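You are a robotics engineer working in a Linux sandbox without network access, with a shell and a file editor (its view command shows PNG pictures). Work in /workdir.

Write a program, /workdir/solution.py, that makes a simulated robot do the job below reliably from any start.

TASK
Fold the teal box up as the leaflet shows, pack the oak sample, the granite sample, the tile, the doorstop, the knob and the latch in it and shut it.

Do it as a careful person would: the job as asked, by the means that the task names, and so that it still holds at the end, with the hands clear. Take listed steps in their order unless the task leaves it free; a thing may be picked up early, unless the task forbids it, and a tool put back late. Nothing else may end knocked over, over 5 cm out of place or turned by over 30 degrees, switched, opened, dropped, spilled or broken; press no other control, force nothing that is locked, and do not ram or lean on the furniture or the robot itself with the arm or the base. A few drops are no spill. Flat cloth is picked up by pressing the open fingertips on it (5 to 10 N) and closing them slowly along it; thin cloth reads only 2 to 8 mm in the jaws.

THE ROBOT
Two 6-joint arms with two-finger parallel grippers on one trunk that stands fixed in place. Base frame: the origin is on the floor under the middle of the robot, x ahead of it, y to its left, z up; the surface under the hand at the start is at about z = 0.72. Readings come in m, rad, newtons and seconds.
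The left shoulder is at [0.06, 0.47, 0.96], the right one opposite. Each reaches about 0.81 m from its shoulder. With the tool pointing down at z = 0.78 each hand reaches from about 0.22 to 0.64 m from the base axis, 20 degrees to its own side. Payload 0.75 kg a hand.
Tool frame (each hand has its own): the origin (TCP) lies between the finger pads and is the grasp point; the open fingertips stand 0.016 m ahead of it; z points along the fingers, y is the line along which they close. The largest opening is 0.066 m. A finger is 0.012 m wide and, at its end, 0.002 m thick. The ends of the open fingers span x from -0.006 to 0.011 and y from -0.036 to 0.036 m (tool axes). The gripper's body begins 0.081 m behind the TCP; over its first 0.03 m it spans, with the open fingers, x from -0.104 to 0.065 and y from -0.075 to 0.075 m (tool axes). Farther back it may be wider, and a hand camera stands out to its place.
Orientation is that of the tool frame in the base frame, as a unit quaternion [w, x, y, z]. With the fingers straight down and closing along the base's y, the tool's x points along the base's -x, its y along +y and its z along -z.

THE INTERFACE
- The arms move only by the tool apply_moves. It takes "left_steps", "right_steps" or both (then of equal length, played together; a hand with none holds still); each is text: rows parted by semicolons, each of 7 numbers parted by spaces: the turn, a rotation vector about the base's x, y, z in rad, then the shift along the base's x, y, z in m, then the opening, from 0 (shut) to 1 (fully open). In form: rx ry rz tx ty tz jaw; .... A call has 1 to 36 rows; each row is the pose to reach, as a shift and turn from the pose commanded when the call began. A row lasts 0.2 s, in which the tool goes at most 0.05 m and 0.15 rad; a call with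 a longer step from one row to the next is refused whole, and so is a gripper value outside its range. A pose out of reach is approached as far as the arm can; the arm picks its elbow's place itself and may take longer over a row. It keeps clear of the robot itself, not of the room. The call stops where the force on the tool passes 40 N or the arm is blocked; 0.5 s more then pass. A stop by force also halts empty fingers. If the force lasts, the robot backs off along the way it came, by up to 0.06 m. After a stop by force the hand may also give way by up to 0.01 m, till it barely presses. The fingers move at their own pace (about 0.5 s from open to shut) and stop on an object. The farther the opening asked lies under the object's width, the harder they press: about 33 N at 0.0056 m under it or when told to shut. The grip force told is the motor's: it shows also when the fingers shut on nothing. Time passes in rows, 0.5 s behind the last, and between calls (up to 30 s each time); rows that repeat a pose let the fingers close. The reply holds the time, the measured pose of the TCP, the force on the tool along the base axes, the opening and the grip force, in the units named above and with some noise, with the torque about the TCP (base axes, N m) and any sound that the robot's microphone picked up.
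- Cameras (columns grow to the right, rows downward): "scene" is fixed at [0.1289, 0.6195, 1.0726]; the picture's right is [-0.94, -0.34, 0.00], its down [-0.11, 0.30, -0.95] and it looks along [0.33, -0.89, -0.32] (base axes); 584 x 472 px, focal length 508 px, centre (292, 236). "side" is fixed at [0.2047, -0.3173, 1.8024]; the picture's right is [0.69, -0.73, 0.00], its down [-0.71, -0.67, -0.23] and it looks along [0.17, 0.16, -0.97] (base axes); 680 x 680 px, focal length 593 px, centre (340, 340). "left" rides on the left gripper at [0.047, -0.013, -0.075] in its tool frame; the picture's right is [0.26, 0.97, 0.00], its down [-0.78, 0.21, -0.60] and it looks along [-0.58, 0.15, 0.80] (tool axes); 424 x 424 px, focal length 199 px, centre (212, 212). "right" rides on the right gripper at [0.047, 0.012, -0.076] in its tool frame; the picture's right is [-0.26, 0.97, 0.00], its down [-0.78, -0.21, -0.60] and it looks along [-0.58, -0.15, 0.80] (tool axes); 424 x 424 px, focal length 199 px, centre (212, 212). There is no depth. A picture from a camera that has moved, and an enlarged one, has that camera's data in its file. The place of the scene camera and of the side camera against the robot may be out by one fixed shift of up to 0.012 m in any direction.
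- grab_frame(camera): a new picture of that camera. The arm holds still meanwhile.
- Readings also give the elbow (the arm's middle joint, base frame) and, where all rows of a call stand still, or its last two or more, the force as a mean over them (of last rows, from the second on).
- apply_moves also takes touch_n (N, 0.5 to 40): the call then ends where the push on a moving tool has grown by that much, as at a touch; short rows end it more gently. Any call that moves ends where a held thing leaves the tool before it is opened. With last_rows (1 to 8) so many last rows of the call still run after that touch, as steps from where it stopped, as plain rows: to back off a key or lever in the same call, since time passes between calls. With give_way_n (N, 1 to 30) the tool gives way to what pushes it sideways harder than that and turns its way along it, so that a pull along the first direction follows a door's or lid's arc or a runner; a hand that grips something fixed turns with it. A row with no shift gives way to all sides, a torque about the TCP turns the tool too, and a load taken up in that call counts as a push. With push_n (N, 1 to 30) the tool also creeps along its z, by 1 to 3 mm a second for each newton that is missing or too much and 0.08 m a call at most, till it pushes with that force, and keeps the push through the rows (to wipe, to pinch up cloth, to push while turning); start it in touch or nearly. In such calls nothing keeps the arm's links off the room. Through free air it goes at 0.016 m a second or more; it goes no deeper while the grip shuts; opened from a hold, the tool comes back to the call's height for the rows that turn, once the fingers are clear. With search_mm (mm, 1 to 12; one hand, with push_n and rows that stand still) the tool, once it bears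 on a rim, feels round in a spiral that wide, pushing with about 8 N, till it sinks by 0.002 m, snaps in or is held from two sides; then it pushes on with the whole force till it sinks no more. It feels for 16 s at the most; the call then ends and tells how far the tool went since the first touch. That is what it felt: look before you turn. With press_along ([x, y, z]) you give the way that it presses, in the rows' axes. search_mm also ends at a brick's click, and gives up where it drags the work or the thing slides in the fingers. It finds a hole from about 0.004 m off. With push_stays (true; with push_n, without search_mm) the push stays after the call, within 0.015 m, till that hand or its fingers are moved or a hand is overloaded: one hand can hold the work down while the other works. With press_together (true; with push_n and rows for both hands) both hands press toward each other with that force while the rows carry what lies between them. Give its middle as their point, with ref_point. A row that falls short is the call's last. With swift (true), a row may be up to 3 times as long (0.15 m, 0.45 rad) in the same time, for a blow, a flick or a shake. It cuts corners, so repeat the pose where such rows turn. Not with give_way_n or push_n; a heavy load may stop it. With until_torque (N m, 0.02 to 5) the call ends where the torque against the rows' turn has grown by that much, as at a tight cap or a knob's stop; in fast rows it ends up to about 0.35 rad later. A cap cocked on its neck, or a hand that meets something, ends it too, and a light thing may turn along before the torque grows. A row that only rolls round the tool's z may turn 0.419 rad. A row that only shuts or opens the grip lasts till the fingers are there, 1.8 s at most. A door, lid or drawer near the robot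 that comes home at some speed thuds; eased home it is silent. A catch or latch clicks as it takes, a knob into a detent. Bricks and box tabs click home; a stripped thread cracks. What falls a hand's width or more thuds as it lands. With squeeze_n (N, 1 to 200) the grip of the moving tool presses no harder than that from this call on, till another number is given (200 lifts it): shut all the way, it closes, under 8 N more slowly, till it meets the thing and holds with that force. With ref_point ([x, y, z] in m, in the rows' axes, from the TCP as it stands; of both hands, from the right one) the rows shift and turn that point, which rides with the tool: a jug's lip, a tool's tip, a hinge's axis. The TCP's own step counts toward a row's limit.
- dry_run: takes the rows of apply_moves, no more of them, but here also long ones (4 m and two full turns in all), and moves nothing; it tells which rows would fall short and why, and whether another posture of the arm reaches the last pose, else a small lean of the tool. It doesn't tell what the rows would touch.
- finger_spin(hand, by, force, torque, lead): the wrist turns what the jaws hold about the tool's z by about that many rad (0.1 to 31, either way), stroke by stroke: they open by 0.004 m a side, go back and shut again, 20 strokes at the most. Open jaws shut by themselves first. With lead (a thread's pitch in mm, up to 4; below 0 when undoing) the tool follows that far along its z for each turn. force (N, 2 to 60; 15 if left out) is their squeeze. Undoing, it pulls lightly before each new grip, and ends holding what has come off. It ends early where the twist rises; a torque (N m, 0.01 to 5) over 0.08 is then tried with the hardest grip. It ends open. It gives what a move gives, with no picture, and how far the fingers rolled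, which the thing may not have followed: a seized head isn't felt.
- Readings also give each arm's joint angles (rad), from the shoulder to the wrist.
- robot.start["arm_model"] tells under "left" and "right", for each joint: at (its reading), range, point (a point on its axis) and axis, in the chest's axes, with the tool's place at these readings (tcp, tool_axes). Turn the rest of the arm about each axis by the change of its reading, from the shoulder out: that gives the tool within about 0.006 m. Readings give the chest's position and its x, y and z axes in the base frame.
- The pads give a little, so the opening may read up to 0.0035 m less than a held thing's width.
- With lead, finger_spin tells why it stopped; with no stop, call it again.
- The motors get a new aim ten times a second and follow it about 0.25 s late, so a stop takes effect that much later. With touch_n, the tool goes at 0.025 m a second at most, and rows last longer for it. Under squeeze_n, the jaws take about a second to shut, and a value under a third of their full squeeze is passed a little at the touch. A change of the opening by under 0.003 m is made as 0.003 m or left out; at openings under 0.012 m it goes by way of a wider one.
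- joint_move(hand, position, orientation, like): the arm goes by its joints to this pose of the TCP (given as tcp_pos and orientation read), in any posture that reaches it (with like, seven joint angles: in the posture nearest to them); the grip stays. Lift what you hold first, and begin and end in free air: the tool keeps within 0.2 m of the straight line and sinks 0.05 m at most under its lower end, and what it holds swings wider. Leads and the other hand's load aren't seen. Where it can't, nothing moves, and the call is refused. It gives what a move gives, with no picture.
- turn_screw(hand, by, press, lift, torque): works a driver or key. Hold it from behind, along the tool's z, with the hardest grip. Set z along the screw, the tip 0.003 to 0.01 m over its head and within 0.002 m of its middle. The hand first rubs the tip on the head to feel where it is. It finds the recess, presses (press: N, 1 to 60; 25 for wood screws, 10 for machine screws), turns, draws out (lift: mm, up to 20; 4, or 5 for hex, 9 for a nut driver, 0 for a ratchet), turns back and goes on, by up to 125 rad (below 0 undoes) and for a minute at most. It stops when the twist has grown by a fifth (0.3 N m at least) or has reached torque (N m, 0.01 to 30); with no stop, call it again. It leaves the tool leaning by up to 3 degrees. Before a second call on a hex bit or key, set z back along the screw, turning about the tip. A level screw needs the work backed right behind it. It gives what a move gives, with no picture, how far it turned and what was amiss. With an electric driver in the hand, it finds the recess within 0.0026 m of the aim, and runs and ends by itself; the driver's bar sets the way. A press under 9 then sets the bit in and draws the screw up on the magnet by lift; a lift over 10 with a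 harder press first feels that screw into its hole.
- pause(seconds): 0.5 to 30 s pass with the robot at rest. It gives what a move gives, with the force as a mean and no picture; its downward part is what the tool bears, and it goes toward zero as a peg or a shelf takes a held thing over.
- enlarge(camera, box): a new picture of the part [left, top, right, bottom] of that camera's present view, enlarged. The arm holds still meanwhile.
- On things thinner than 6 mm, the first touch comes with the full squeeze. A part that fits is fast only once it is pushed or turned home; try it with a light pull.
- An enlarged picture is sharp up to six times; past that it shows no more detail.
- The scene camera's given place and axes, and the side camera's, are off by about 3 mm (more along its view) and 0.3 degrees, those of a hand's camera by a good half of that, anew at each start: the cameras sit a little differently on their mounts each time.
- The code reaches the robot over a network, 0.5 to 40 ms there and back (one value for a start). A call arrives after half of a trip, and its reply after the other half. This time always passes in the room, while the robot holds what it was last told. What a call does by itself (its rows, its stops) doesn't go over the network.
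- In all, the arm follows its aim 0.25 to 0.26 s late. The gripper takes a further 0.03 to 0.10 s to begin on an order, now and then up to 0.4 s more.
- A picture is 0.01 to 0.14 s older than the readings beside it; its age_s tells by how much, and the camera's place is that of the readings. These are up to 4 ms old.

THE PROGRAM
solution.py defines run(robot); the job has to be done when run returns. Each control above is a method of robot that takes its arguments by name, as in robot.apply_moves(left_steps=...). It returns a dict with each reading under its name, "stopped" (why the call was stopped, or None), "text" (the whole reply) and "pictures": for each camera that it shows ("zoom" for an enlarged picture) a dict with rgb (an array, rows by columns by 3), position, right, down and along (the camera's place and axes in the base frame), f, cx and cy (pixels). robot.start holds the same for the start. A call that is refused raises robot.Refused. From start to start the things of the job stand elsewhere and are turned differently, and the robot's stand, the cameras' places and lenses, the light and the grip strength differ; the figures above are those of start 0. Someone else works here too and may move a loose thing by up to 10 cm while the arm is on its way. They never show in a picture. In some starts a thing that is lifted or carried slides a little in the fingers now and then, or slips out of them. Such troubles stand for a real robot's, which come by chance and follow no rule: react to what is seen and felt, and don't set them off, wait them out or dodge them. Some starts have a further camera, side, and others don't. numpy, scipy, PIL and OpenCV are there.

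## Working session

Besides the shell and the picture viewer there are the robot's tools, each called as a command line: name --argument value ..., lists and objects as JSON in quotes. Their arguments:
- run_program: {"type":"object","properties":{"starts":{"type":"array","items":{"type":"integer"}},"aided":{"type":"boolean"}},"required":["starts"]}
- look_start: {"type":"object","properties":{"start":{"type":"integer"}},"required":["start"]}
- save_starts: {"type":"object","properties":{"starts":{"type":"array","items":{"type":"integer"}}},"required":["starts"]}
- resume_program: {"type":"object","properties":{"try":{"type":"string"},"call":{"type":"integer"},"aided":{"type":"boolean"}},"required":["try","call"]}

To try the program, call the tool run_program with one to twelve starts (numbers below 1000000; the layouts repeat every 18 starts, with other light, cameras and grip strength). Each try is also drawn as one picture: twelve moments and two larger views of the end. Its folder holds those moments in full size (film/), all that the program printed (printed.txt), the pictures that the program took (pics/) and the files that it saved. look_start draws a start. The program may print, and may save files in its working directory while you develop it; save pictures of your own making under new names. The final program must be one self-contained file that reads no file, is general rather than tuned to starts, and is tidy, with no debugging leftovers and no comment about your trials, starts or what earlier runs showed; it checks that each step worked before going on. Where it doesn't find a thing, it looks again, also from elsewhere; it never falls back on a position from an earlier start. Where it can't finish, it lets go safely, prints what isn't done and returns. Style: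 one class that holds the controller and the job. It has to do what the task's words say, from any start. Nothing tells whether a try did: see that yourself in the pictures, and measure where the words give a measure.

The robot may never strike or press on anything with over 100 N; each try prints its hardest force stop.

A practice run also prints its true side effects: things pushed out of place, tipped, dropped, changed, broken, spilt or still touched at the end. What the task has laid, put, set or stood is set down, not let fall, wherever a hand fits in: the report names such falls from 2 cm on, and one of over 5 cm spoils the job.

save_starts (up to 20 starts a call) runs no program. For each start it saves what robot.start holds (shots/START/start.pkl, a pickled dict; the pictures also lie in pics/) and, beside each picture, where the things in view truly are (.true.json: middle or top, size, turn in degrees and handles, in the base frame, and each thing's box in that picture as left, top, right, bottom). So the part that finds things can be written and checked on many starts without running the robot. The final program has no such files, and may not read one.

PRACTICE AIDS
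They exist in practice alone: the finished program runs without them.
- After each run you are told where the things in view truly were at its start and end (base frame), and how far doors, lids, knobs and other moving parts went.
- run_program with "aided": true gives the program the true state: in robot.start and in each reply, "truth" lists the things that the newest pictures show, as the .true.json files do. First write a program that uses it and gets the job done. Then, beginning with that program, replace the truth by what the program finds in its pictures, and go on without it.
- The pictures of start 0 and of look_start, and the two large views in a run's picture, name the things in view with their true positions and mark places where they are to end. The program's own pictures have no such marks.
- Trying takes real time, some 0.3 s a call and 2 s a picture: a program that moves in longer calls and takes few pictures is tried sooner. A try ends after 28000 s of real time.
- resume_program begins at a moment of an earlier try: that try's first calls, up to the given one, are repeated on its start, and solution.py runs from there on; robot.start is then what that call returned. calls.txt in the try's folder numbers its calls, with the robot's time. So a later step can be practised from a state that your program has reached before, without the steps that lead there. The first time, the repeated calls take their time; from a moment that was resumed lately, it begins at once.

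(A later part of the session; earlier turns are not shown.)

```bash
cd /workdir/dev; cat e24.py; echo ------; cat e27.py; echo ------; cat e28.py; echo -----; cat e29.py; echo -----; cat e30.py; echo ----; cat mk last fake.py t1.py o.py
```

```text
class X(Dev):
    @staticmethod
    def rolling(y, z, lean, width, aside):
        """The outer fingertip at (y, z), the hand leaning outward and to the near side."""
        return facing(shift(0, y, z) @ turn('y', -aside) @ turn('z', 90), 90 - lean, 0, off=-width / 2)
    def keys(s):
        f=s.bends['front']; on=lambda a,r=38:(101.5+r*np.cos(np.radians(a))+2*np.sin(np.radians(a)),1.5+r*np.sin(np.radians(a))-2*np.cos(np.radians(a)))
        return [(190,35,55,50),(125,33,55,50),(*on(87),55,50),(*on(87),35,48),(*on(87),15,48),(105,28,10,46),(105,20,8,40),(104,14,5,30),(103,14,3,16),(103,14,0,9)]
    def roll(s):
        anchor=shift(0,-15,CARD)@turn('x',28)@DOWN
        apath=[shift(z=60)@anchor,anchor]
        best=None
        for aside in (0,15,30):
            path=[s.rolling(*k,aside) for k in s.keys()]
            needs=[('left',path),('right',apath)]
            p=s.best_place(needs); r=s.room_for(p[None],needs,())[0]
            if best is None or r>best[0]+8: best=(r,aside,path,needs)
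        r,aside,path,needs=best; print('aside',aside)
        s.make_room(needs)
        s.approach('right',apath,0); s.move('right',shift(z=8)@anchor,settle=True); s.move('right',anchor,push=(0,0,-15)); s.note('anchor')
        s.approach('left',path,50); s.look()
        pushes=[0,0,(0,-3,0),(0,-2,-2),(0,0,-4),(0,0,-5),(0,0,-5),(0,0,-5),(0,0,-5),(0,0,-5)]
        for k,frame,push in list(zip(s.keys(),path,pushes))[1:]:
            s.arms['left'].jaw=k[3] if k[3]>10 else 0
            ok=s.move('left',frame,step=10,twist=4,push=push); s.note(str(np.round(k)),'left')
            if k[2] in(35,10,5,0): s.snap(P=(0,80,40),half=120)
            if not ok: break
        s.jaws('left',0); s.note('shut','left'); s.snap('left')
        s.jaws('left',30); s.note('open','left')
        s.move('left',shift(z=70)@path[-1],push=0); s.move('right',apath[0],push=0); s.look()
def run(robot):
    b=X(robot); b.begin({'front ear-': 87, 'side-': 82.8, 'back ear-': 90, 'front ear+': 87.9, 'side+': 81.9,'back ear+':90,'front':37.8,'rim':55.2})
    b.roll(); b.end()
------
class X(Dev):
    def wing(s,name,back,angle,pitch=0):
        h=crease(name,{'back':back,'lid':-2}); up=np.sign(h[2,1]) if back>3 else 1
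        return facing(h,angle,26,up*56)@turn('y',-up*85)
    def wing_path(s,name):
        r=s.bends['back']; g=s.wing(name,r,0); p=g.copy(); p[:3,:3]=s.wing(name,28,0)[:3,:3]
        return [p@shift(z=-45),p]+[s.wing(name,35,a) for a in sweep(0,160)]
    def tuck_path(s):
        r=s.bends['back']; h=crease('tuck',s.bends); p=facing(h,15,20)
        h=crease('tuck',{'back':8})
        return [p@shift(z=-45),p]+[facing(h,a,20) for a in sweep(15,152)]
    def tilt(s,top=75):
        hinge=PANELS['back'].hinge; grip=facing(shift(0,98.1,1.5)@turn('z',90),90,28)
        path=[grip@shift(z=-55)]+[hinge@turn('y',a)@inverse(hinge)@grip for a in sweep(0,top)]
        here=s.best_place([('right',path)],('back',))
        g=[facing(shift(x,y,3)@turn('z',90),70,8)@turn('z',90) for x in(-48,48) for y in(-54,50)]
        there=s.best_place([('left',g),('right',[grip])])
        s.approach('right',path[:2],30); s.move('right',grip,settle=True); s.jaws('right',0); s.note('grip')
        s.drag(grip,here)
        s.move('right',path[2:],push=5); s.note('tilted'); s.wait(5); s.move('right',path[:0:-1],push=0); s.note('down')
        s.drag(grip,there)
        s.jaws('right',30); s.move('right',path[0]); s.look()
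    def bend(s,name,path,back):
        s.approach('right',path,30); s.move('right',path[1],step=15,settle=True); s.jaws('right',0); s.note('grip')
        s.move('right',path[2:],twist=7); s.note('over'); s.wait(20)
        s.move('right',back,twist=7); s.jaws('right',26); s.move('right',back[-1]@shift(z=-45)); s.look()
    def push(s,back,lid,at,angle):
        T=crease('lid',{'back':back})@turn('y',-lid)@shift(at,0,-CARD/2)
        return facing(shift(0,T[1,3],T[2,3])@turn('z',-90),angle,0)
def run(robot):
    b=X(robot); b.begin({'front ear-': 89.6, 'side-': 88.7, 'back ear-': 90.0, 'front ear+': 89.6, 'side+': 88.7, 'back ear+': 89.9, 'front': 89.5, 'rim': 80.4, 'inner': 98.6})
    b.park('left'); b.tilt(); b.park('right')
    for n in KINDS:
        plan=b.plan_packing(n)
        if plan is None: print('no plan',n); continue
        b.pack_thing(n,plan)
    b.park('left'); b.look(); b.read(robot.grab_frame(camera='side'))
    for n,t in b.tt.items(): print(n,apply(inverse(b.box),np.array(t['centre'])*1e3).round(),t['tilt'],b.packed.get(n))
    b.things={}
    b.make_room([('right',b.wing_path('wing+')),('right',b.wing_path('wing-')),('right',b.tuck_path())])
    for n in('wing+','wing-'): b.bend(n,b.wing_path(n),[b.wing(n,35,a) for a in sweep(150,95)]+[b.wing(n,22,95)])
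    b.bend('tuck',b.tuck_path(),[facing(crease('tuck',{'back':8}),a,20) for a in sweep(145,98)]+[facing(crease('tuck',{'back':22}),98,20)])
    b.snap(P=(0,-100,30)); b.end()
------
class X(Dev):
    def on_lid(s,back,lid,at,angle,width=0):
        T=crease('lid',{'back':back})@turn('y',-lid)@shift(at,0,-CARD/2-2)
        return facing(shift(0,T[1,3],T[2,3])@turn('z',-90),angle,0,off=-width/2)
    def tuck_path(s):
        p=facing(crease('tuck',s.bends),15,20); h=crease('tuck',{'back':24})
        return [p@shift(z=-45),p]+[facing(h,a,20) for a in sweep(15,126)]
    def bend(s,name,path,back):
        s.approach('right',path,36); s.move('right',path[1],step=15,settle=True); s.jaws('right',0); s.note('grip')
        s.move('right',path[2:],twist=7); s.note('over'); s.wait(20)
        s.move('right',back,twist=7); s.jaws('right',26); s.move('right',back[-1]@shift(z=-45)); s.look()
    def keys(s):
        return [(8,0,215,50,0),(8,0,165,50,0),(25,0,165,50,0),(50,0,165,55,0),(70,0,165,60,0),(90,0,165,65,0),(90,20,165,65,0),(90,35,165,65,0),(90,50,165,65,0),(90,60,165,65,0),(90,66,165,66,0),(90,66,160,66,60),(90,68,160,110,60),(90,70,160,120,60),(90,70,160,120,42),(90,76,160,120,42),(90,80,160,115,42),(90,85,160,95,42),(90,90,160,85,42)]
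def run(robot):
    b=X(robot); b.begin({'front ear-': 89.6, 'side-': 88.7, 'back ear-': 90.0, 'front ear+': 89.6, 'side+': 88.7, 'back ear+': 89.9, 'front': 89.5, 'rim': 81.1, 'inner': 97.9, 'back': 21.4, 'tuck': -9.1, 'lid': -3.8, 'wing-': 83.3, 'wing+': 83.2})
    b.things={}
    keys=b.keys()
    path=[b.on_lid(*k) for k in keys]
    b.make_room([('right',path),('right',b.tuck_path())])
    b.bend('tuck',b.tuck_path(),[facing(crease('tuck',{'back':24}),a,20) for a in sweep(120,75)])
    b.approach('right',path,0)
    for k,f in list(zip(keys,path))[1:]:
        b.arms['right'].jaw=k[4]
        ok=b.move('right',f,step=15,twist=5); b.note(str(k))
        if k[1] in(50,70,80): b.snap(P=(0,0,60),half=170)
        if not ok: break
    b.move('right',path[-1],push=6); b.note('press'); b.wait(10); b.note('held')
    b.move('right',shift(z=80)@path[-1],push=0); b.look(); b.wait(20); b.look(); b.snap(P=(0,0,60),half=170); b.snap('side'); b.end()
-----
class X(Dev):
    def fork(s,lid,at,lean,width,off=0):
        T=crease('lid',{'back':90})@turn('y',-lid)@shift(at,0,-CARD/2-off)
        return facing(shift(0,T[1,3],T[2,3])@turn('z',-90),lid+lean,0,off=-width/2)
def run(robot):
    b=X(robot); b.begin({'front ear-': 89.6, 'side-': 88.7, 'back ear-': 90.0, 'front ear+': 89.6, 'side+': 88.7, 'back ear+': 89.9, 'front': 89.5, 'rim': 81.1, 'inner': 97.9, 'back': 90.5, 'tuck': 60.2, 'lid': 66.2, 'wing-': 86.9, 'wing+': 86.9})
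    b.things={}
    keys=[(66,182,35,45,40),(67,182,35,45,1),(69,149,35,45,1),(75,149,35,45,1),(81,149,35,45,1),(82,152,20,45,1),(86,160,0,45,1),(90,165,-5,45,1)]
    path=[b.fork(*k) for k in keys]
    b.approach('right',path,45)
    for k,f in list(zip(keys,path))[1:]:
        ok=b.move('right',f,step=10,twist=4,settle=k==keys[1]); b.note(str(k))
        if k[0] in(81,): b.snap(P=(0,50,60),half=120)
        if not ok: break
    b.move('right',path[-1],push=6); b.note('press'); b.wait(10); b.note('held')
    b.move('right',shift(z=80)@path[-1],push=0); b.look(); b.wait(20); b.look(); b.snap(P=(0,0,60),half=170); b.snap('side'); b.end()
-----
class X(Dev):
    log=[]
    def view(s,hand):
        v=super().view(hand); s.log.append((hand,s.arms[hand].q,s.reply['pictures'][hand])); return v
def run(robot):
    b=X(robot); b.leaflet=on_table((540,-80,0)); b.table_edge=200
    for h in HANDS: b.reset(h,shift(z=15)@forward(h,b.arms[h].q)); b.arms[h].jaw=OPEN
    views=b.find_blank()
    b.park('left'); r=b.calibrate('right',views); n=len(views)
    b.point_at('right',vec(330,-150,1050),vec(400,-50,720),90); b.view('right')
    b.park('right'); r=b.calibrate('left',views)
    print(n,len(views),len(r),np.sqrt(np.mean(np.minimum(r**2,1))).round(2),b.place-b.tplace())
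    for a,c in((330,300),(380,450),(430,600)):
        b.point_at('left',vec(a,150,1050),vec(c,130,720),90); b.view('left')
    b.read(robot.grab_frame(camera='side'))
    pickle.dump(dict(log=b.log,state=b.state(),tt=b.tt,tplace=b.tplace()),open('log.pkl','wb'))
----
#!/bin/bash
cd /workdir/dev; cat "$@" > ../solution.py; python3 -m py_compile ../solution.py
#!/bin/bash
cat $(ls -d /workdir/runs/* | tail -1)/printed.txt | cut -c1-${1:-190}
"""runs solution.py on a kinematic stand-in, to catch plain errors before a real run"""
import sys,pickle,numpy as np,time
exec(open('/workdir/solution.py').read())
class Fake:
    Refused=RuntimeError
    def __init__(s,st=6):
        s.start=pickle.load(open(f'/workdir/shots/{st}/start.pkl','rb')); s.r=dict(s.start); s.n=0
        s.start['truth']=[dict(name='teal box',centre=[.447,-.156,.7215],yaw=-170,tilt=0)]
        s.T={h:forward(h,np.delete(s.r[h+'_joint angles'],2)*JOINT_SIGN[h])@inverse(TIPS) for h in HANDS}; s.r['stopped']=None; s.r['text']=''
    def set(s,h,T):
        q=nearest(backward(h,T@TIPS),np.delete(s.r[h+'_joint angles'],2)*JOINT_SIGN[h]); s.r[h+'_joint angles']=np.insert(q*JOINT_SIGN[h],2,0); s.T[h]=T
        if (q<JOINT_LOW).any() or (q>JOINT_HIGH).any(): print('LIMIT',h,q.round(2).tolist())
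    def apply_moves(s,**k):
        s.n+=1
        for h in HANDS:
            if h+'_steps' in k:
                T0=s.T[h]
                for row in k[h+'_steps'].split(';'):
                    v=np.array(row.split(),float); T=spin(v[:3])@T0; T[:3,3]=T0[:3,3]+v[3:6]*1e3; s.set(h,T); s.r[h+'_width']=max(v[6]*.0659,.002)
        return dict(s.r)
    def joint_move(s,hand,position,orientation,like):
        T=np.eye(4); T[:3,:3]=Rotation.from_quat(np.roll(orientation,-1)).as_matrix(); T[:3,3]=np.array(position)*1e3; s.r[hand+'_joint angles']=like; s.set(hand,T); return dict(s.r)
    def pause(s,**k): return dict(s.r)
    grab_frame=enlarge=pause
exec(open('fake.py').read())
def lk(s,tag=''):
    if s.bends['front']>80: s.bends['back']=15
Dev.look=lk
Dev.tplace=lambda s:vec(348,-101,-16)
on=Dev.note; Dev.note=lambda s,t,h='right': on(s,t) if t[:4] in('room','plac') else None
t=time.time(); f=Fake(); run(f); print(f.n,time.time()-t)
import json,glob,sys,os,time,pickle
from PIL import Image
for f_ in('g.py','v.py','w.py','i.py'):
    if os.path.exists('/workdir/dev/'+f_): exec(compile(open('/workdir/dev/'+f_).read(),f_,'exec'))
np.set_printoptions(precision=1,suppress=True,linewidth=200)
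def loadpic(f):
    j=json.load(open(f[:-4]+'.json')); j['rgb']=np.array(Image.open(f).convert('RGB')); return j
def grid(ims,cols,out):
    H=max(i.shape[0] for i in ims); W=max(i.shape[1] for i in ims)
    ims=[np.pad(i,((0,H-i.shape[0]),(0,W-i.shape[1]),(0,0))) for i in ims]; ims+=[ims[0]*0]*(-len(ims)%cols)
    Image.fromarray(np.vstack([np.hstack(ims[i:i+cols]) for i in range(0,len(ims),cols)])).save(out)
def draw(view,state,k=1.5,text=''):
    im=cv2.resize(np.clip(view.image,0,255).astype('u1'),None,fx=k,fy=k,interpolation=cv2.INTER_CUBIC)
    set_camera(view,state[ERRORS[view.hand]]); e=teal_edges(view,state_frames(state))
    if len(e.points):
        o,t=edge_offsets(view,e,2)
        for u,oo,tt,ol in zip(e.pixels,o,t,e.outline): cv2.circle(im,tuple(np.round((u+.5)*k-.5).astype(int)),1,((255,255,0) if ol else (255,255,255)) if tt and abs(oo)<1 else (255,0,0),-1)
    cv2.putText(im,text,(3,14),0,.5,(255,255,0),1)
    return im
```

```bash
cd /workdir/dev; cat v.py w.py
```

```text
# ---------------------------------------------------------------- seeing the box
NAMES = list(PANELS)
MAP_CORNER, MAP_SCALE = vec(-150, -390), 2


def make_maps():
    """A picture of each panel in the flat blank."""
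    maps = np.zeros((len(PANELS), 600 * MAP_SCALE, 300 * MAP_SCALE), np.uint8)
    for picture, panel in zip(maps, PANELS.values()):
        cv2.fillPoly(picture, [np.round((panel.outline - MAP_CORNER) * MAP_SCALE).astype(np.int32)], 1)
    return maps > 0


MAPS = make_maps()


def on_panel(index, points):
    cells = np.clip((points - MAP_CORNER) * MAP_SCALE + 0.5, 0, vec(*MAPS.shape[:0:-1]) - 1).astype(int)
    return MAPS[index, cells[..., 1], cells[..., 0]]


def make_edges(step=5.0):
    """Points round every panel: their panel, the way out of it, and whether the card is cut there or creased."""
    rows = []
    for index, (name, panel) in enumerate(PANELS.items()):
        joined = [i for i, other in enumerate(NAMES) if other == panel.parent or PANELS[other].parent == name]
        for a, b in zip(panel.outline, np.roll(panel.outline, -1, 0)):
            length = np.linalg.norm(b - a)
            out, count = vec(b[1] - a[1], a[0] - b[0]) / length, round(length / step)
            for share in (np.arange(count) + 0.5) / max(count, 1):
                point = a + share * (b - a)
                rows.append((index, (*point, CARD / 2), (*out, 0), not on_panel(joined, point + 1.2 * out).any()))
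    return SimpleNamespace(**dict(zip(('panel', 'point', 'out', 'cut'), map(np.array, zip(*rows)))))


def carries(name, other):
    return other is not None and (name == other or carries(name, PANELS[other].parent))


EDGES = make_edges()
CARRIES = np.array([[carries(name, other) for name in NAMES] for other in NAMES])


def make_view(picture, hand, q):
    """A hand camera's picture, with where it shows teal card (1), wood (-1) or something else (0)."""
    image = cv2.GaussianBlur(picture['rgb'].astype(np.float32), (0, 0), 0.6)
    red, green, blue = cv2.split(image)
    teal = (green - red) / (green + red + 20)
    wood = ((red - blue) / (red + blue + 20) > 0.13) & (red > 55)
    camera = np.eye(4)
    camera[:3] = np.c_[picture['right'], picture['down'], picture['along'], np.multiply(picture['position'], 1000)]
    return SimpleNamespace(hand=hand, q=q, image=image, teal=teal, tint=green - red,
                           shows=((teal > 0.11) & (green > 35)).astype(np.float32) - wood,
                           mount=inverse(forward(hand, q)) @ camera, camera=camera,
                           f=picture['f'], centre=vec(picture['cx'], picture['cy']) - 0.5)


def set_camera(view, errors):
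    """Place a view's camera by its arm's errors: six joint offsets, then the mount's shift and turn."""
    view.camera = forward(view.hand, view.q + errors[:6]) @ view.mount @ shift(*errors[6:9]) @ spin(errors[9:])


def project(view, points):
    local = apply(inverse(view.camera), points)
    return view.centre + view.f * local[..., :2] / np.maximum(local[..., 2:], 1)


def sight(view, pixels):
    """Directions in which pixels look."""
    return np.insert((pixels - view.centre) / view.f, 2, 1, axis=-1) @ view.camera[:3, :3].T


def on_level(view, pixels, height=0.0):
    """Where pixels look at a level this high over the table."""
    rays = sight(view, pixels)
    return view.camera[:3, 3] + rays * (TABLE + height - view.camera[2, 3]) / np.minimum(rays[..., 2:], -1e-3)


def pick(image, pixels):
    """Values of an image at rows of pixels; zero outside it."""
    pixels = np.clip(pixels, -9, 9999).astype(np.float32)
    return cv2.remap(image, pixels[..., 0], pixels[..., 1], cv2.INTER_LINEAR)


def panel_frames(place, bends):
    return on_table(place) @ np.array(list(folded(bends).values()))


def pierce(frames, eye, rays):
    """For each panel, how many ray lengths from the eye it is met."""
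    start, rays = apply(inverse(frames), eye)[:, None], rays @ frames[:, :3, :3]
    reach = (CARD / 2 - start[..., 2]) / (rays[..., 2] + 1e-9)
    met = on_panel(np.arange(len(frames))[:, None], start[..., :2] + reach[..., None] * rays[..., :2])
    return np.where(met & (reach > 0), reach, np.inf)


def teal_edges(view, frames, inside=True):
    """Where teal should end in a view: at the box's outline and, with `inside`, at the cut edges before it."""
    eye, turns = view.camera[:3, 3], frames[EDGES.panel, :3, :3]
    points = np.einsum('nij,nj->ni', turns, EDGES.point) + frames[EDGES.panel, :3, 3]
    out, up = np.einsum('nij,nj->ni', turns, EDGES.out), turns[..., 2]
    toward = (eye - points) / np.linalg.norm(eye - points, axis=1, keepdims=True)
    facing_us = (up * toward).sum(1)
    points = points + CARD / 2 * np.sign(facing_us)[:, None] * up
    pixels = project(view, points)
    along = project(view, points + np.cross(up, out)) - pixels
    scale = np.linalg.norm(along, axis=1) + 1e-9
    normals = along[:, ::-1] * (1, -1) / scale[:, None]
    normals *= np.sign(((project(view, points + out) - pixels) * normals).sum(1))[:, None]
    hiding = pierce(frames, eye, points - eye)
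    hiding[EDGES.panel, np.arange(len(points))] = np.inf
    seen = (hiding.min(0) > 0.98) & (np.abs(facing_us) > 0.08) \
        & np.all((pixels > 3) & (pixels < vec(*view.teal.shape[::-1]) - 4), axis=1)
    outline = np.isinf(pierce(frames, eye, sight(view, pixels + (2 + 2 * scale[:, None]) * normals)).min(0))
    lined = EDGES.cut & (CARD * scale * (out * toward).sum(1) > 0.6)
    keep = seen & (outline | inside & lined)
    return SimpleNamespace(panel=EDGES.panel[keep], points=points[keep], pixels=pixels[keep], normals=normals[keep],
                           outline=outline[keep], scale=scale[keep])


def edge_offsets(view, edges, reach):
    """How many pixels outward from each expected edge the teal does end, and where that could be told."""
    steps = np.arange(-reach - 2.5, reach + 2.6, 0.5)
    lines = edges.pixels[:, None] + steps[:, None] * edges.normals[:, None]
    tint, teal, shows = (pick(image, lines) for image in (view.tint, view.teal, view.shows))
    fall = (teal[:, 2:-8] - teal[:, 7:-3]) * (shows[:, 2:-8] > 0.5)
    fall *= np.where(edges.outline[:, None], shows[:, 10:] < -0.5, np.abs(shows[:, 10:]) + (reach < 9) > 0.5)
    best = (np.minimum(fall, 0.3) * (1 + 0.2 * fall) * np.exp(-0.5 * (steps[5:-5] / reach) ** 2)).argmax(1)
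    rows = np.arange(len(best))
    weights = np.maximum(-np.diff(tint[rows[:, None], best[:, None] + np.arange(11)]), 0) ** 2 + 1e-9
    return steps[best] + (weights * np.arange(0.25, 5, 0.5)).sum(1) / weights.sum(1), fall[rows, best] > 0.08


def screws(axes, points):
    return np.c_[axes, np.cross(points, axes)]


def joint_screws(hand, q):
    frames = chain(hand, q)
    return screws([frame[:3, 'xyz'.index(axis)] for frame, axis in zip(frames, JOINT_AXES)], frames[:6, :3, 3])


def slopes(view, points, normals):
    """How fast the pictures of points move along these normals under a screw motion."""
    x, y, z = apply(inverse(view.camera), points).T
    rates = np.c_[normals, -(normals[:, 0] * x + normals[:, 1] * y) / z] * (view.f / z)[:, None] @ view.camera[:3, :3].T
    return np.c_[np.cross(points, rates), rates]


# What is fitted: the box's place, its bends, and the errors of both arms.
PLACE, BENDS = slice(0, 3), slice(3, 3 + len(NAMES))
ERRORS = {hand: slice(BENDS.stop + 12 * i, BENDS.stop + 12 * i + 12) for i, hand in enumerate(HANDS)}


def state_frames(state):
    return panel_frames(state[PLACE], dict(zip(NAMES, state[BENDS])))


def fit(views, start, prior, spread, reaches):
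    """Fit the state to the teal edges in the views; also gives how many edge points agree with it."""
    state = start.copy()
    for reach in reaches:
        frames = state_frames(state)
        hinges = frames @ np.array([panel.hinge for panel in PANELS.values()])
        moves = np.r_[np.eye(6)[3:5], np.radians(screws(np.r_[[(0, 0, 1)], -hinges[:, :3, 1]],
                                                        np.r_[frames[:1, :3, 3], hinges[:, :3, 3]]))]
        rows, offsets = [np.zeros((0, len(state)))], [np.zeros(0)]
        for view in views:
            errors = ERRORS[view.hand]
            set_camera(view, state[errors])
            edges = teal_edges(view, frames, inside=reach < 9)
            if len(edges.points) == 0:
                continue
            offset, told = edge_offsets(view, edges, reach)
            rates, axes = slopes(view, edges.points, edges.normals), view.camera[:3, :3].T
            row = np.zeros((len(offset), len(state)))
            row[:, :BENDS.stop] = rates @ moves.T
            row[:, BENDS] *= CARRIES[edges.panel]
            row[:, errors] = -rates @ np.r_[joint_screws(view.hand, view.q + state[errors][:6]),
                                            np.c_[np.zeros((3, 3)), axes], screws(axes, view.camera[:3, 3])].T
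            rows.append(row[told])
            offsets.append(offset[told])
        rows, offsets = np.concatenate(rows) * spread, np.concatenate(offsets)
        drift, step = (state - prior) / spread, np.zeros(len(state))
        for _ in range(5):
            weights = 1 / (1 + ((offsets - rows @ step) / (0.3 * reach)) ** 2) / (1 + 0.3 * reach) ** 2
            step = np.linalg.solve(rows.T * weights @ rows + np.eye(len(state)), rows.T @ (weights * offsets) - drift)
        state += step * spread
    for view in views:
        set_camera(view, state[ERRORS[view.hand]])
    return state, offsets - rows @ step


def grid_of(*ranges):
    return np.array(list(itertools.product(*ranges)), float)


TABLE_GRID = grid_of(range(-450, 451, 15), range(-750, 451, 15), [0])


def search_place(views, bends, around, ranges, steps):
    """The place, on a grid round a guess, at which the box covers the most teal and the least wood."""
    places = around + grid_of(*(np.arange(-r, r + 1, s) for r, s in zip(ranges, steps)))
    scores = -np.linalg.norm((places - around) / ranges, axis=1)
    for view in views:
        eye = apply(inverse(on_table(around)), view.camera[:3, 3])
        reach = pierce(np.array(list(folded(bends).values())), eye, TABLE_GRID - eye).min(0)
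        met = np.isfinite(reach)
        points = eye + reach[met, None] * (TABLE_GRID[met] - eye)
        merit = cv2.GaussianBlur(view.shows, (0, 0), 2)
        for part in np.array_split(np.arange(len(places)), len(places) // 500 + 1):
            scores[part] += pick(merit, project(view, apply(on_table(places[part]), points))).sum(1)
    return places[scores.argmax()]


def spreads(place, bends, arms):
    """Expected errors of a state; `arms` gives those of the joints and of the cameras' mounts."""
    return np.maximum(np.r_[place, np.broadcast_to(bends, len(NAMES)), arms, arms], 1e-6)


UNKNOWN_ARM = np.r_[[0.02] * 6, 2.0, 2.0, 3.5, [0.003] * 3]
KNOWN_ARM = np.r_[[0.0015] * 3, [0.003] * 3, [0.0] * 6]
# Fingertips' x, sideways distance and height, and how the hand leans ahead and inward.
CALIBRATION_SPOTS = ((340, 220, 330, 0, 0), (440, 100, 220, -0.5, 0.5), (300, 30, 200, 0.6, 0), (450, 330, 200, 0, -0.6),
                     (290, 380, 200, 0.6, 0.3), (400, 150, 130, 0, 0.7), (330, 0, 150, -0.3, -0.6), (470, 200, 260, -0.8, 0))
FINGER_CORNERS = np.array([(6.5, -33.0, 0.0), (6.5, 33.0, 0.0)])


def usual_grey(views):
    """What stays dark in all of a hand's pictures is its own fingers."""
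    return np.percentile([view.image.sum(2) for view in views], 70, axis=0).astype(np.float32)


def finger_mask(grey):
    dark = cv2.morphologyEx((grey < 0.5 * np.median(grey[:100])).astype(np.uint8), cv2.MORPH_OPEN, np.ones((3, 3)))
    dark[:130] = 0
    return cv2.dilate(dark, np.ones((3, 3))) > 0


def mount_shift(view, grey):
    """How far a hand camera sits from where it is said to, told by the corners of the open fingertips."""
    corners = apply(inverse(view.mount), FINGER_CORNERS)
    rows, offsets = [], []
    window = grid_of(np.arange(-18, 18, 0.25), np.arange(-18, 18, 0.25))
    for corner, inward in zip(corners, (1, -1)):
        pixels = view.centre + view.f * corner[:2] / corner[2] + window
        levels = pick(grey, pixels[None])[0]
        dark = levels < np.percentile(levels, [3, 70]).mean()
        found = pixels[dark][(pixels[dark] @ vec(inward * 0.7 - 0.25 * np.sign(view.mount[1, 3]), -1)).argmax()]
        across = np.c_[np.eye(2), -(found - view.centre) / view.f]
        rows.append(across)
        offsets.append(across @ corner)
    found, misfit = np.linalg.lstsq(np.concatenate(rows), np.concatenate(offsets))[:2]
    return found, np.sqrt(misfit[0])


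def agreement(views, frames):
    """Of the outline's points that can be judged, the share with teal inside and wood outside; and their number."""
    sides = [np.zeros((0, 2))]
    for view in views:
        edges = teal_edges(view, frames, inside=False)
        if len(edges.points):
            sides.append(pick(view.shows, edges.pixels[:, None] + vec(-3, 3)[:, None] * edges.normals[:, None]))
    sides = np.concatenate(sides)
    judged = sides[np.all(np.abs(sides) > 0.6, axis=1)]
    return ((judged[:, 0] > judged[:, 1] + 1).sum() + 1) / (len(judged) + 1), len(judged)


def merit(views, frames):
    """How well panels at these frames explain the views, by the teal that they cover and by their edges."""
    total = 0.0
    for view in views:
        total += PROBE_STEP ** 2 * view.probed @ np.isfinite(pierce(frames, view.camera[:3, 3], view.probes).min(0))
        edges = teal_edges(view, frames)
        if len(edges.points):
            lines = edges.pixels[:, None] + np.arange(-2, 5)[:, None] * edges.normals[:, None]
            teal, shows = pick(view.teal, lines), pick(view.shows, lines)
            fall = np.clip((teal[:, :2].max(1) - teal[:, 2:5].min(1)) / 0.14, 0, 1) * (teal[:, 0] > 0.1)
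            total += 30 * (edges.scale * (np.abs(shows[:, 6]) > 0.6)) @ (fall - 0.4)
    return total


PROBE_STEP = 4


def probe(view, place):
    """Choose the pixels by which `merit` judges a view."""
    pixels = grid_of(*(range(2, size, PROBE_STEP) for size in view.teal.shape[::-1]))
    shows = pick(view.shows, pixels[None])[0]
    x, y, _ = apply(inverse(on_table(place)), on_level(view, pixels)).T
    keep = (np.abs(shows) > 0.5) & (np.abs(x) < 300) & (y > -620) & (y < 330)
    view.probes, view.probed = sight(view, pixels[keep]), shows[keep]


def scan(views, state, name):
    """Set one bend to the angle that explains the views best."""
    index = BENDS.start + NAMES.index(name)
    angles = np.r_[state[index], np.arange(0, 105, 4.0)]
    trials = np.tile(state, (len(angles), 1))
    trials[:, index] = angles
    scores = [merit(views, state_frames(trial)) for trial in trials] - 0.5 * np.abs(angles - state[index])
    return trials[scores.argmax()]


def match(views, guess, loose, ranges):
    """Find the box near a guessed state, in which the loose bends may be quite wrong."""
    for view in views:
        set_camera(view, guess[ERRORS[view.hand]])
    state, bends = guess.copy(), np.array([20.0 if name in loose else 1.5 for name in NAMES])
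    spread = spreads((30, 30, 10), bends * (np.arange(len(NAMES)) > 0), KNOWN_ARM)
    spread[ERRORS[views[0].hand]] /= 3
    state[PLACE] = search_place(views, dict(zip(NAMES, guess[BENDS])), guess[PLACE], ranges, np.divide(ranges, 6))
    prior = state.copy()
    state = fit(views, state, prior, spread, (14, 10, 6, 4))[0]
    for view in views:
        probe(view, state[PLACE])
    for name in NAMES:
        if name in loose:
            state = scan(views, state, name)
    prior[BENDS] = np.where(bends > 5, state[BENDS], prior[BENDS])
    state = fit(views, state, prior, spread, (5, 3, 2, 2))[0]
    return SimpleNamespace(state=state, merit=merit(views, state_frames(state)),
                           agreement=agreement(views, state_frames(state))[0])
```

```bash
cd /workdir/dev; cat i.py l.py
```

```text
# ---------------------------------------------------------------- seeing the things and the leaflet
GREY, RED, YELLOW, RUDDY, WHITE, EDGY = range(6)
MAP_STEP = 1.5


def colours(view):
    """How grey, red, yellow, ruddy, white and edgy each pixel is, judged against the wood of the table."""
    logs = np.log(view.image + 8)
    wood = np.median(logs[view.shows < 0], axis=0) if (view.shows < 0).sum() > 2000 else np.log((200, 162, 120))
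    red, green, blue = np.moveaxis(logs - wood, -1, 0)
    u, v = red - green, green - blue
    grey = np.clip((-1.5 * u - 2.2 * v - 0.35) / 0.3, 0, 1) * (u > -0.5)
    slope = np.linalg.norm(np.gradient(logs, axis=(0, 1)), axis=0).max(2)
    layers = [grey, (u - 0.75 * v - 0.15) / 0.2, (v - 1.45 * u - 0.2) / 0.25 * (v > 0), (u - 0.6 * v - 0.01) / 0.06,
              grey * np.clip((green + 0.25) / 0.2, 0, 1)]
    return [(np.clip(layer, 0, 1) * (view.shows <= 0)).astype(np.float32) for layer in layers] \
        + [np.clip(slope / 0.06, 0, 1).astype(np.float32)]


def patch(layer, weight, length, width, middle=(0, 0), round_=False, margin=9.0):
    """Points that should have a colour, and points round them that should not: x, y, layer, weight."""
    points = grid_of(*(np.arange(-60, 61, 3.0),) * 2)
    beyond = np.linalg.norm(points, axis=1) - length / 2 if round_ else (np.abs(points) - (length / 2, width / 2)).max(1)
    parts = ((points[beyond < -0.5], weight), (points[(beyond > 0.5) & (beyond < margin)], -weight))
    return np.concatenate([np.c_[part + middle, np.tile((layer, share / len(part)), (len(part), 1))] for part, share in parts])


def contour(weight, outline):
    points = along_outline(outline, 3, EDGY)
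    return np.c_[points, np.full(len(points), weight / len(points))]


# What each thing looks like from above, and at which height that is best seen. A good match scores about one.
LABEL = (26, 10, (11.5, -13))
LOOKS = {'tile': (14, np.r_[patch(RED, 1.2, 60, 42), patch(RED, -0.1, *LABEL, margin=4)]),
         'granite sample': (9, patch(GREY, 1, 60, 42)),
         'doorstop': (9, patch(GREY, 1.1, 44, 44, round_=True)),
         'latch': (9, np.r_[patch(GREY, 0.6, 54, 18, (-7, 0)), patch(YELLOW, 0.8, 8, 44, (23, 0))]),
         'knob': (13, patch(YELLOW, 1.35, 32, 32, round_=True)),
         'oak sample': (18, np.r_[patch(WHITE, 0.5, *LABEL, margin=6), patch(RUDDY, 0.4, 60, 42), patch(RED, -0.8, 60, 42),
                                  contour(0.35, oblong(60, 42))])}
LIKE_ENOUGH = 0.6


def colour_map(views, low, high, height):
    """The views' colours on a level over the table; what is grey and runs out of a view is left out of it."""
    cells = np.stack(np.meshgrid(*(np.arange(a, b, MAP_STEP) for a, b in zip(low, high)), TABLE + height), -1)[:, :, 0]
    total, weights = np.zeros((6, *cells.shape[:2]), np.float32), np.full(cells.shape[:2], 1e-9, np.float32)
    for view in views:
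        pixels = project(view, cells)
        layers = np.array([pick(layer, pixels) for layer in view.colours])
        known = pick(view.known, pixels)
        down = view.camera[:3, 3] - cells
        known *= (down[..., 2] / np.linalg.norm(down, axis=-1)) ** 6
        total += layers * known
        weights += known
    return total / np.maximum(weights, 0.05)


def prepare(view, fingers):
    view.colours, view.fingers = colours(view), fingers
    other = (view.colours[GREY] + view.colours[YELLOW] > 0.5) | fingers
    other = cv2.morphologyEx(other.astype(np.uint8), cv2.MORPH_OPEN, np.ones((3, 3)))
    labels = cv2.connectedComponents(np.pad(other, 1, constant_values=1))[1][1:-1, 1:-1]
    view.known = cv2.erode((labels != 1).astype(np.float32), np.ones((5, 5)), borderValue=0)
    return view


def likeness(layers, low, look, places):
    scores = np.zeros(len(places))
    for layer in np.unique(look[:, 2]).astype(int):
        part = look[look[:, 2] == layer]
        for rows in np.array_split(np.arange(len(places)), len(places) // 4000 + 1):
            points = apply(on_table(places[rows]), part[:, :3] * (1, 1, 0))
            scores[rows] += pick(layers[layer], (points[..., :2] - low) / MAP_STEP) @ part[:, 3]
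    return scores


def find_things(views, names, low, high):
    """Place and likeness of each of these things within a part of the table."""
    maps = {height: colour_map(views, low, high, height) for height in {LOOKS[name][0] for name in names}}
    found = {}
    for name in names:
        height, look = LOOKS[name]
        layers = maps[height]
        marks = cv2.blur(layers[int(look[0, 2])], (7, 7))[::4, ::4]
        seeds = np.argwhere(marks > 0.45)[:, ::-1] * 4 * MAP_STEP + low
        for other, (place, score) in found.items():
            seeds = seeds[np.abs(apply(inverse(on_table(place)), np.insert(seeds, 2, 0, 1))[:, :2] / KINDS[other].outline.max(0)).max(1) > 1]
        if len(seeds) == 0:
            continue
        turns = range(0, 360, 15) if KINDS[name].shape in ('block', 'latch') else [0]
        middle = look[(look[:, 2] == look[0, 2]) & (look[:, 3] > 0)][:, :2].mean(0)
        places = np.concatenate([np.c_[seeds - turn('z', yaw)[:2, :2] @ middle, [yaw] * len(seeds)] for yaw in turns])
        for step in (2.0, 0.7):
            place = places[likeness(layers, low, look, places).argmax()]
            places = place + step * grid_of(range(-4, 5), range(-4, 5), range(-8, 9, 2) if len(turns) > 1 else [0])
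        scores = likeness(layers, low, look, places)
        if scores.max() > LIKE_ENOUGH:
            found[name] = places[scores > scores.max() - 0.01].mean(0), scores.max()
    return found


def find_leaflet(views):
    """Frame of the middle of the leaflet's foot, and how well the pictures bear it out."""
    sheet = grid_of(range(8, 130, 30), range(-195, 196, 26))
    beside = np.r_[grid_of([-10, -25], range(-195, 196, 13)), grid_of([8, 38, 68], [-245, -235, -225, 225, 235, 245])]
    points = np.r_[sheet, beside]
    points = np.c_[points, np.maximum(points[:, 0], 0) / 0.73]
    weights = np.r_[np.ones(len(sheet)), -np.ones(len(beside))] / len(sheet)
    places = grid_of(range(450, 800, 15), range(-500, 400, 25), range(-30, 31, 6))
    for step in (1.0, 0.3, None):
        scores = 0
        for view in views:
            merit = view.colours[WHITE] - 0.5 * (view.shows < 0)
            scores = scores + pick(merit, project(view, apply(on_table(places), points))) @ weights
        place = places[scores.argmax()]
        if step:
            places = place + step * grid_of(range(-15, 16, 5), range(-32, 33, 8), range(-6, 7, 2))
    return place, scores.max()


# Which hand looks at which point of the table, in one round of a search after the other.
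SEARCH_SPOTS = ((('left', 300, 150), ('left', 450, 150), ('left', 600, 150)),
                (('left', 370, 280), ('left', 530, 280), ('right', 300, -120), ('right', 450, -120), ('right', 600, -120)),
                (('left', 230, 100), ('left', 370, 20), ('left', 530, 20), ('left', 680, 200), ('right', 520, -330)))
TABLE_CORNER, TABLE_STEP = vec(0, -1000), 5


def table_map(views):
    """For each spot of the table's level, how far it lies within the table's edge."""
    cells = np.stack(np.meshgrid(np.arange(0, 1000, TABLE_STEP), np.arange(-1000, 700, TABLE_STEP), TABLE), -1)[:, :, 0]
    votes = 0
    for view in views:
        top = np.where(view.fingers, 0, np.where((view.shows != 0) & (view.colours[YELLOW] < 0.3), 1, -1.5))
        down = view.camera[:3, 3] - cells
        votes = votes + pick(top.astype(np.float32), project(view, cells)) * (down[..., 2] / np.linalg.norm(down, axis=-1)) ** 2
    mask = cv2.morphologyEx((votes > 0.15).astype(np.uint8), cv2.MORPH_OPEN, np.ones((9, 9)))
    outline = max(cv2.findContours(mask, cv2.RETR_EXTERNAL, cv2.CHAIN_APPROX_SIMPLE)[0], key=cv2.contourArea)
    mask = cv2.fillConvexPoly(np.zeros_like(mask), cv2.convexHull(outline), 1)
    return TABLE_STEP * (cv2.distanceTransform(mask, cv2.DIST_L2, 5) - cv2.distanceTransform(1 - mask, cv2.DIST_L2, 5))

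    # ------------------------------------------------------------ looking
    def state(self):
        return np.r_[self.place, [self.bends[name] for name in NAMES], self.arms['left'].errors, self.arms['right'].errors]

    def adopt(self, state):
        self.place, self.bends = state[PLACE], dict(zip(NAMES, state[BENDS]))

    def view(self, hand, part=None):
        """A picture by a hand's camera, or an enlarged one of a part of its view."""
        reply = self.robot.grab_frame(camera=hand) if part is None else self.robot.enlarge(camera=hand, box=part)
        view = make_view(self.read(reply)['pictures'][hand if part is None else 'zoom'], hand, self.arms[hand].q)
        set_camera(view, self.arms[hand].errors)
        return view

    def close_up(self, hand):
        """An enlarged picture of the part of a hand's view that holds the box."""
        arm = self.arms[hand]
        lens = SimpleNamespace(**{**vars(arm.lens), 'q': arm.q})
        set_camera(lens, arm.errors)
        pixels = project(lens, apply(self.box, rim_points(self.bends)))
        size = min(lens.teal.shape)
        half = np.clip(np.ptp(pixels, axis=0).max() / 2 + 25, 40, size / 2)
        middle = np.clip((pixels.min(0) + pixels.max(0)) / 2, half, size - half)
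        return self.view(hand, [int(value) for value in (*middle - half, *middle + half)])

    def point_at(self, hand, tips, target, across, rolls=ROLLS):
        """Hold an open hand at `tips`, pointing at a target; its picture's width lies along the heading `across`."""
        along = (target - tips) / np.linalg.norm(target - tips)
        side = np.cross(turn('z', across)[:3, 0], along)
        side /= np.linalg.norm(side)
        frame = shift(*tips)
        frame[:3, :3] = np.c_[side, np.cross(along, side), along]
        if max(self.room(hand, frame[None] @ roll) for roll in rolls) < 3:
            return False
        distance, angle = gap(self.hand(hand), frame @ self.arms[hand].roll)
        if distance > 30 or angle > 6 or self.arms[hand].width < OPEN - 2:
            self.approach(hand, [frame], OPEN, np.eye(4), rolls, settle=False)
        return True

    def watch(self, hand, aside=0.0):
        """Hold a hand well away on its own side, looking at the box."""
        target = vec(*apply(self.box, vec(0, -40, 0))[:2], TABLE + 20)
        y = max(self.place[1] + 430, 180) if hand == 'left' else min(self.place[1] - 430, -400)
        for x in (340 + aside, 380, 420):
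            if self.point_at(hand, vec(x, y, TABLE + 310), target, 0):
                return
        self.park(hand)

    def overlook(self, hand, target, aside=0.0):
        """Hold a hand high over a point of the table, or as near there as it gets."""
        out = target[:2] + (aside - 30, 0) - SHOULDER[hand][:2]
        for reach in (460, 420, 380, 340):
            tips = SHOULDER[hand][:2] + out * min(1, reach / np.linalg.norm(out))
            if self.point_at(hand, vec(max(tips[0], 270), tips[1], TABLE + 330), vec(*target[:2], TABLE), self.place[2] + 90):
                return

    def survey(self, hand='right'):
        """Look at the box with both hands, from elsewhere too if need be, and take in its place and bends."""
        other = HANDS[hand == 'left']
        for aside in (0, 90, -60):
            self.rise(hand, self.height() + 45)
            self.watch(other, aside)
            self.overlook(hand, apply(self.box, vec(0, -50, 0)), aside)
            views = [self.view(hand), self.view(other) if aside else self.close_up(other)]
            guess, earlier = self.state(), self.state()
            earlier[BENDS] = [self.loose.get(name, self.bends[name]) for name in NAMES]
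            found = match(views, guess, self.loose, (42, 42, 12))
            for start, loose, ranges in ((earlier, self.loose, (42, 42, 12)), (guess, self.loose, (150, 150, 42)),
                                         (None, NAMES[1:], (24, 24, 6))):
                if found.agreement < 0.93:
                    if start is None:
                        start = np.r_[found.state[:BENDS.stop], guess[BENDS.stop:]]
                    found = max(found, match(views, start, loose, ranges), key=lambda result: result.merit)
            self.checked('survey', views, found)
            if found.agreement > 0.85:
                self.adopt(found.state)
                self.loose = {}
                return views
        raise Stuck('the box is not to be made out')

    def glance(self, hand, *names):
        """From just over the work, take the box's place as this hand sees it."""
        view, guess = self.view(hand), self.state()
        bends = [4.0 if name in names else 0.7 * (name != 'floor') for name in NAMES]
        state = fit([view], guess, guess, spreads((1.5, 1.5, 0.4), bends, np.zeros(12)), (8, 5, 3, 2, 2))[0]
        share, count = agreement([view], state_frames(state))
        self.checked('glance', [view], SimpleNamespace(state=state, agreement=share, merit=count))
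        if share < 0.6 and count > 15:
            raise Slip('the box is not where it was')
        self.adopt(state)

    def calibrate(self, hand):
        """Learn an arm's errors from pictures of the flat blank, taken in many postures."""
        arm, views = self.arms[hand], []
        side = 1 if hand == 'left' else -1
        outline = apply(self.box, rim_points(self.bends))
        for i, (x, y, height, lean_x, lean_y) in enumerate(CALIBRATION_SPOTS):
            tips = vec(x, side * y, TABLE + height)
            ahead = tips + height * vec(lean_x, -side * lean_y, -1)
            target = outline[np.linalg.norm(outline - ahead, axis=1).argmin()].copy()
            target[2] = min(target[2], tips[2] - 0.7 * np.linalg.norm((target - tips)[:2]))
            if self.point_at(hand, tips, target, 90 * (i % 2), ROLLS[i // 2 % 2:][:1]) \
                    or self.point_at(hand, tips, target, 90 * (i % 2)):
                views.append(self.view(hand))
        grey = usual_grey(views)
        arm.lens, arm.fingers = views[0], finger_mask(grey)
        return [prepare(view, arm.fingers) for view in views], mount_shift(views[0], grey)

    def get_ready(self):
        """Find the blank, learn the arms' errors on it, and find the leaflet, the table and the things."""
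        for hand in HANDS:
            self.reset(hand, shift(z=15) @ self.hand(hand))
        self.park('left')
        self.find_blank()
        prior = np.r_[self.place, np.zeros(len(self.state()) - 3)]
        spread, views = spreads((50, 50, 20), 0, UNKNOWN_ARM), []
        for hand in ('right', 'left'):
            more, (mount, misfit) = self.calibrate(hand)
            self.park(hand)
            if misfit < 0.7 and np.abs(mount).max() < 12:
                prior[ERRORS[hand]][6:9], spread[ERRORS[hand]][6:9] = mount, 0.6
            views += more
            state, offsets = fit(views, self.state(), prior, spread, (40, 30, 20, 12, 8, 5, 3, 2, 2))
            self.place = state[PLACE]
            for name, arm in self.arms.items():
                arm.errors = state[ERRORS[name]]
                arm.offset = arm.errors[:6]
            self.note('calibrated %s %d %.2f %s %s' % (hand, len(offsets), agreement(more, state_frames(state))[0], mount, misfit))
            if agreement(more, state_frames(state))[0] < 0.85:
                raise Stuck('the %s hand does not make out the blank' % hand)
        self.leaflet = on_table(find_leaflet([view for view in views if view.hand == 'right'])[0])
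        self.table = table_map(views + self.look_for_things(views))

    def find_blank(self):
        for y in (-250, -50, -450):
            self.point_at('right', vec(340, min(y, -150), TABLE + 340), vec(400, y, TABLE), 90)
            view = self.view('right')
            self.place = search_place([view], self.bends, vec(400, y + 50, 0), (200, 300, 80), (25, 25, 8))
            state = fit([view], self.state(), self.state(), spreads((100, 100, 30), 0, UNKNOWN_ARM), (25, 15, 8, 5, 3))[0]
            share, count = agreement([view], state_frames(state))
            if share > 0.85 and count > 80:
                self.place, self.arms['right'].errors = state[PLACE], state[ERRORS['right']]
                return
        raise Stuck('the blank is not to be seen')

    def look_for_things(self, earlier=()):
        """Look the table over, and again from elsewhere, till every thing that is not packed has been found."""
        views, wanted = [], [name for name in KINDS if name not in self.packed]
        for spots in SEARCH_SPOTS:
            for hand, x, y in spots:
                self.park(HANDS[hand == 'left'])
                self.overlook(hand, vec(x, y))
                views.append(prepare(self.view(hand), self.arms[hand].fingers))
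            found = find_things([*earlier, *views], LOOKS, vec(150, -450), vec(800, 520))
            self.things = {name: found[name][0] for name in wanted if name in found}
            self.seen(found)
            if len(self.things) == len(wanted):
                return views
        raise Stuck('not to be seen: ' + ', '.join(name for name in wanted if name not in self.things))
```

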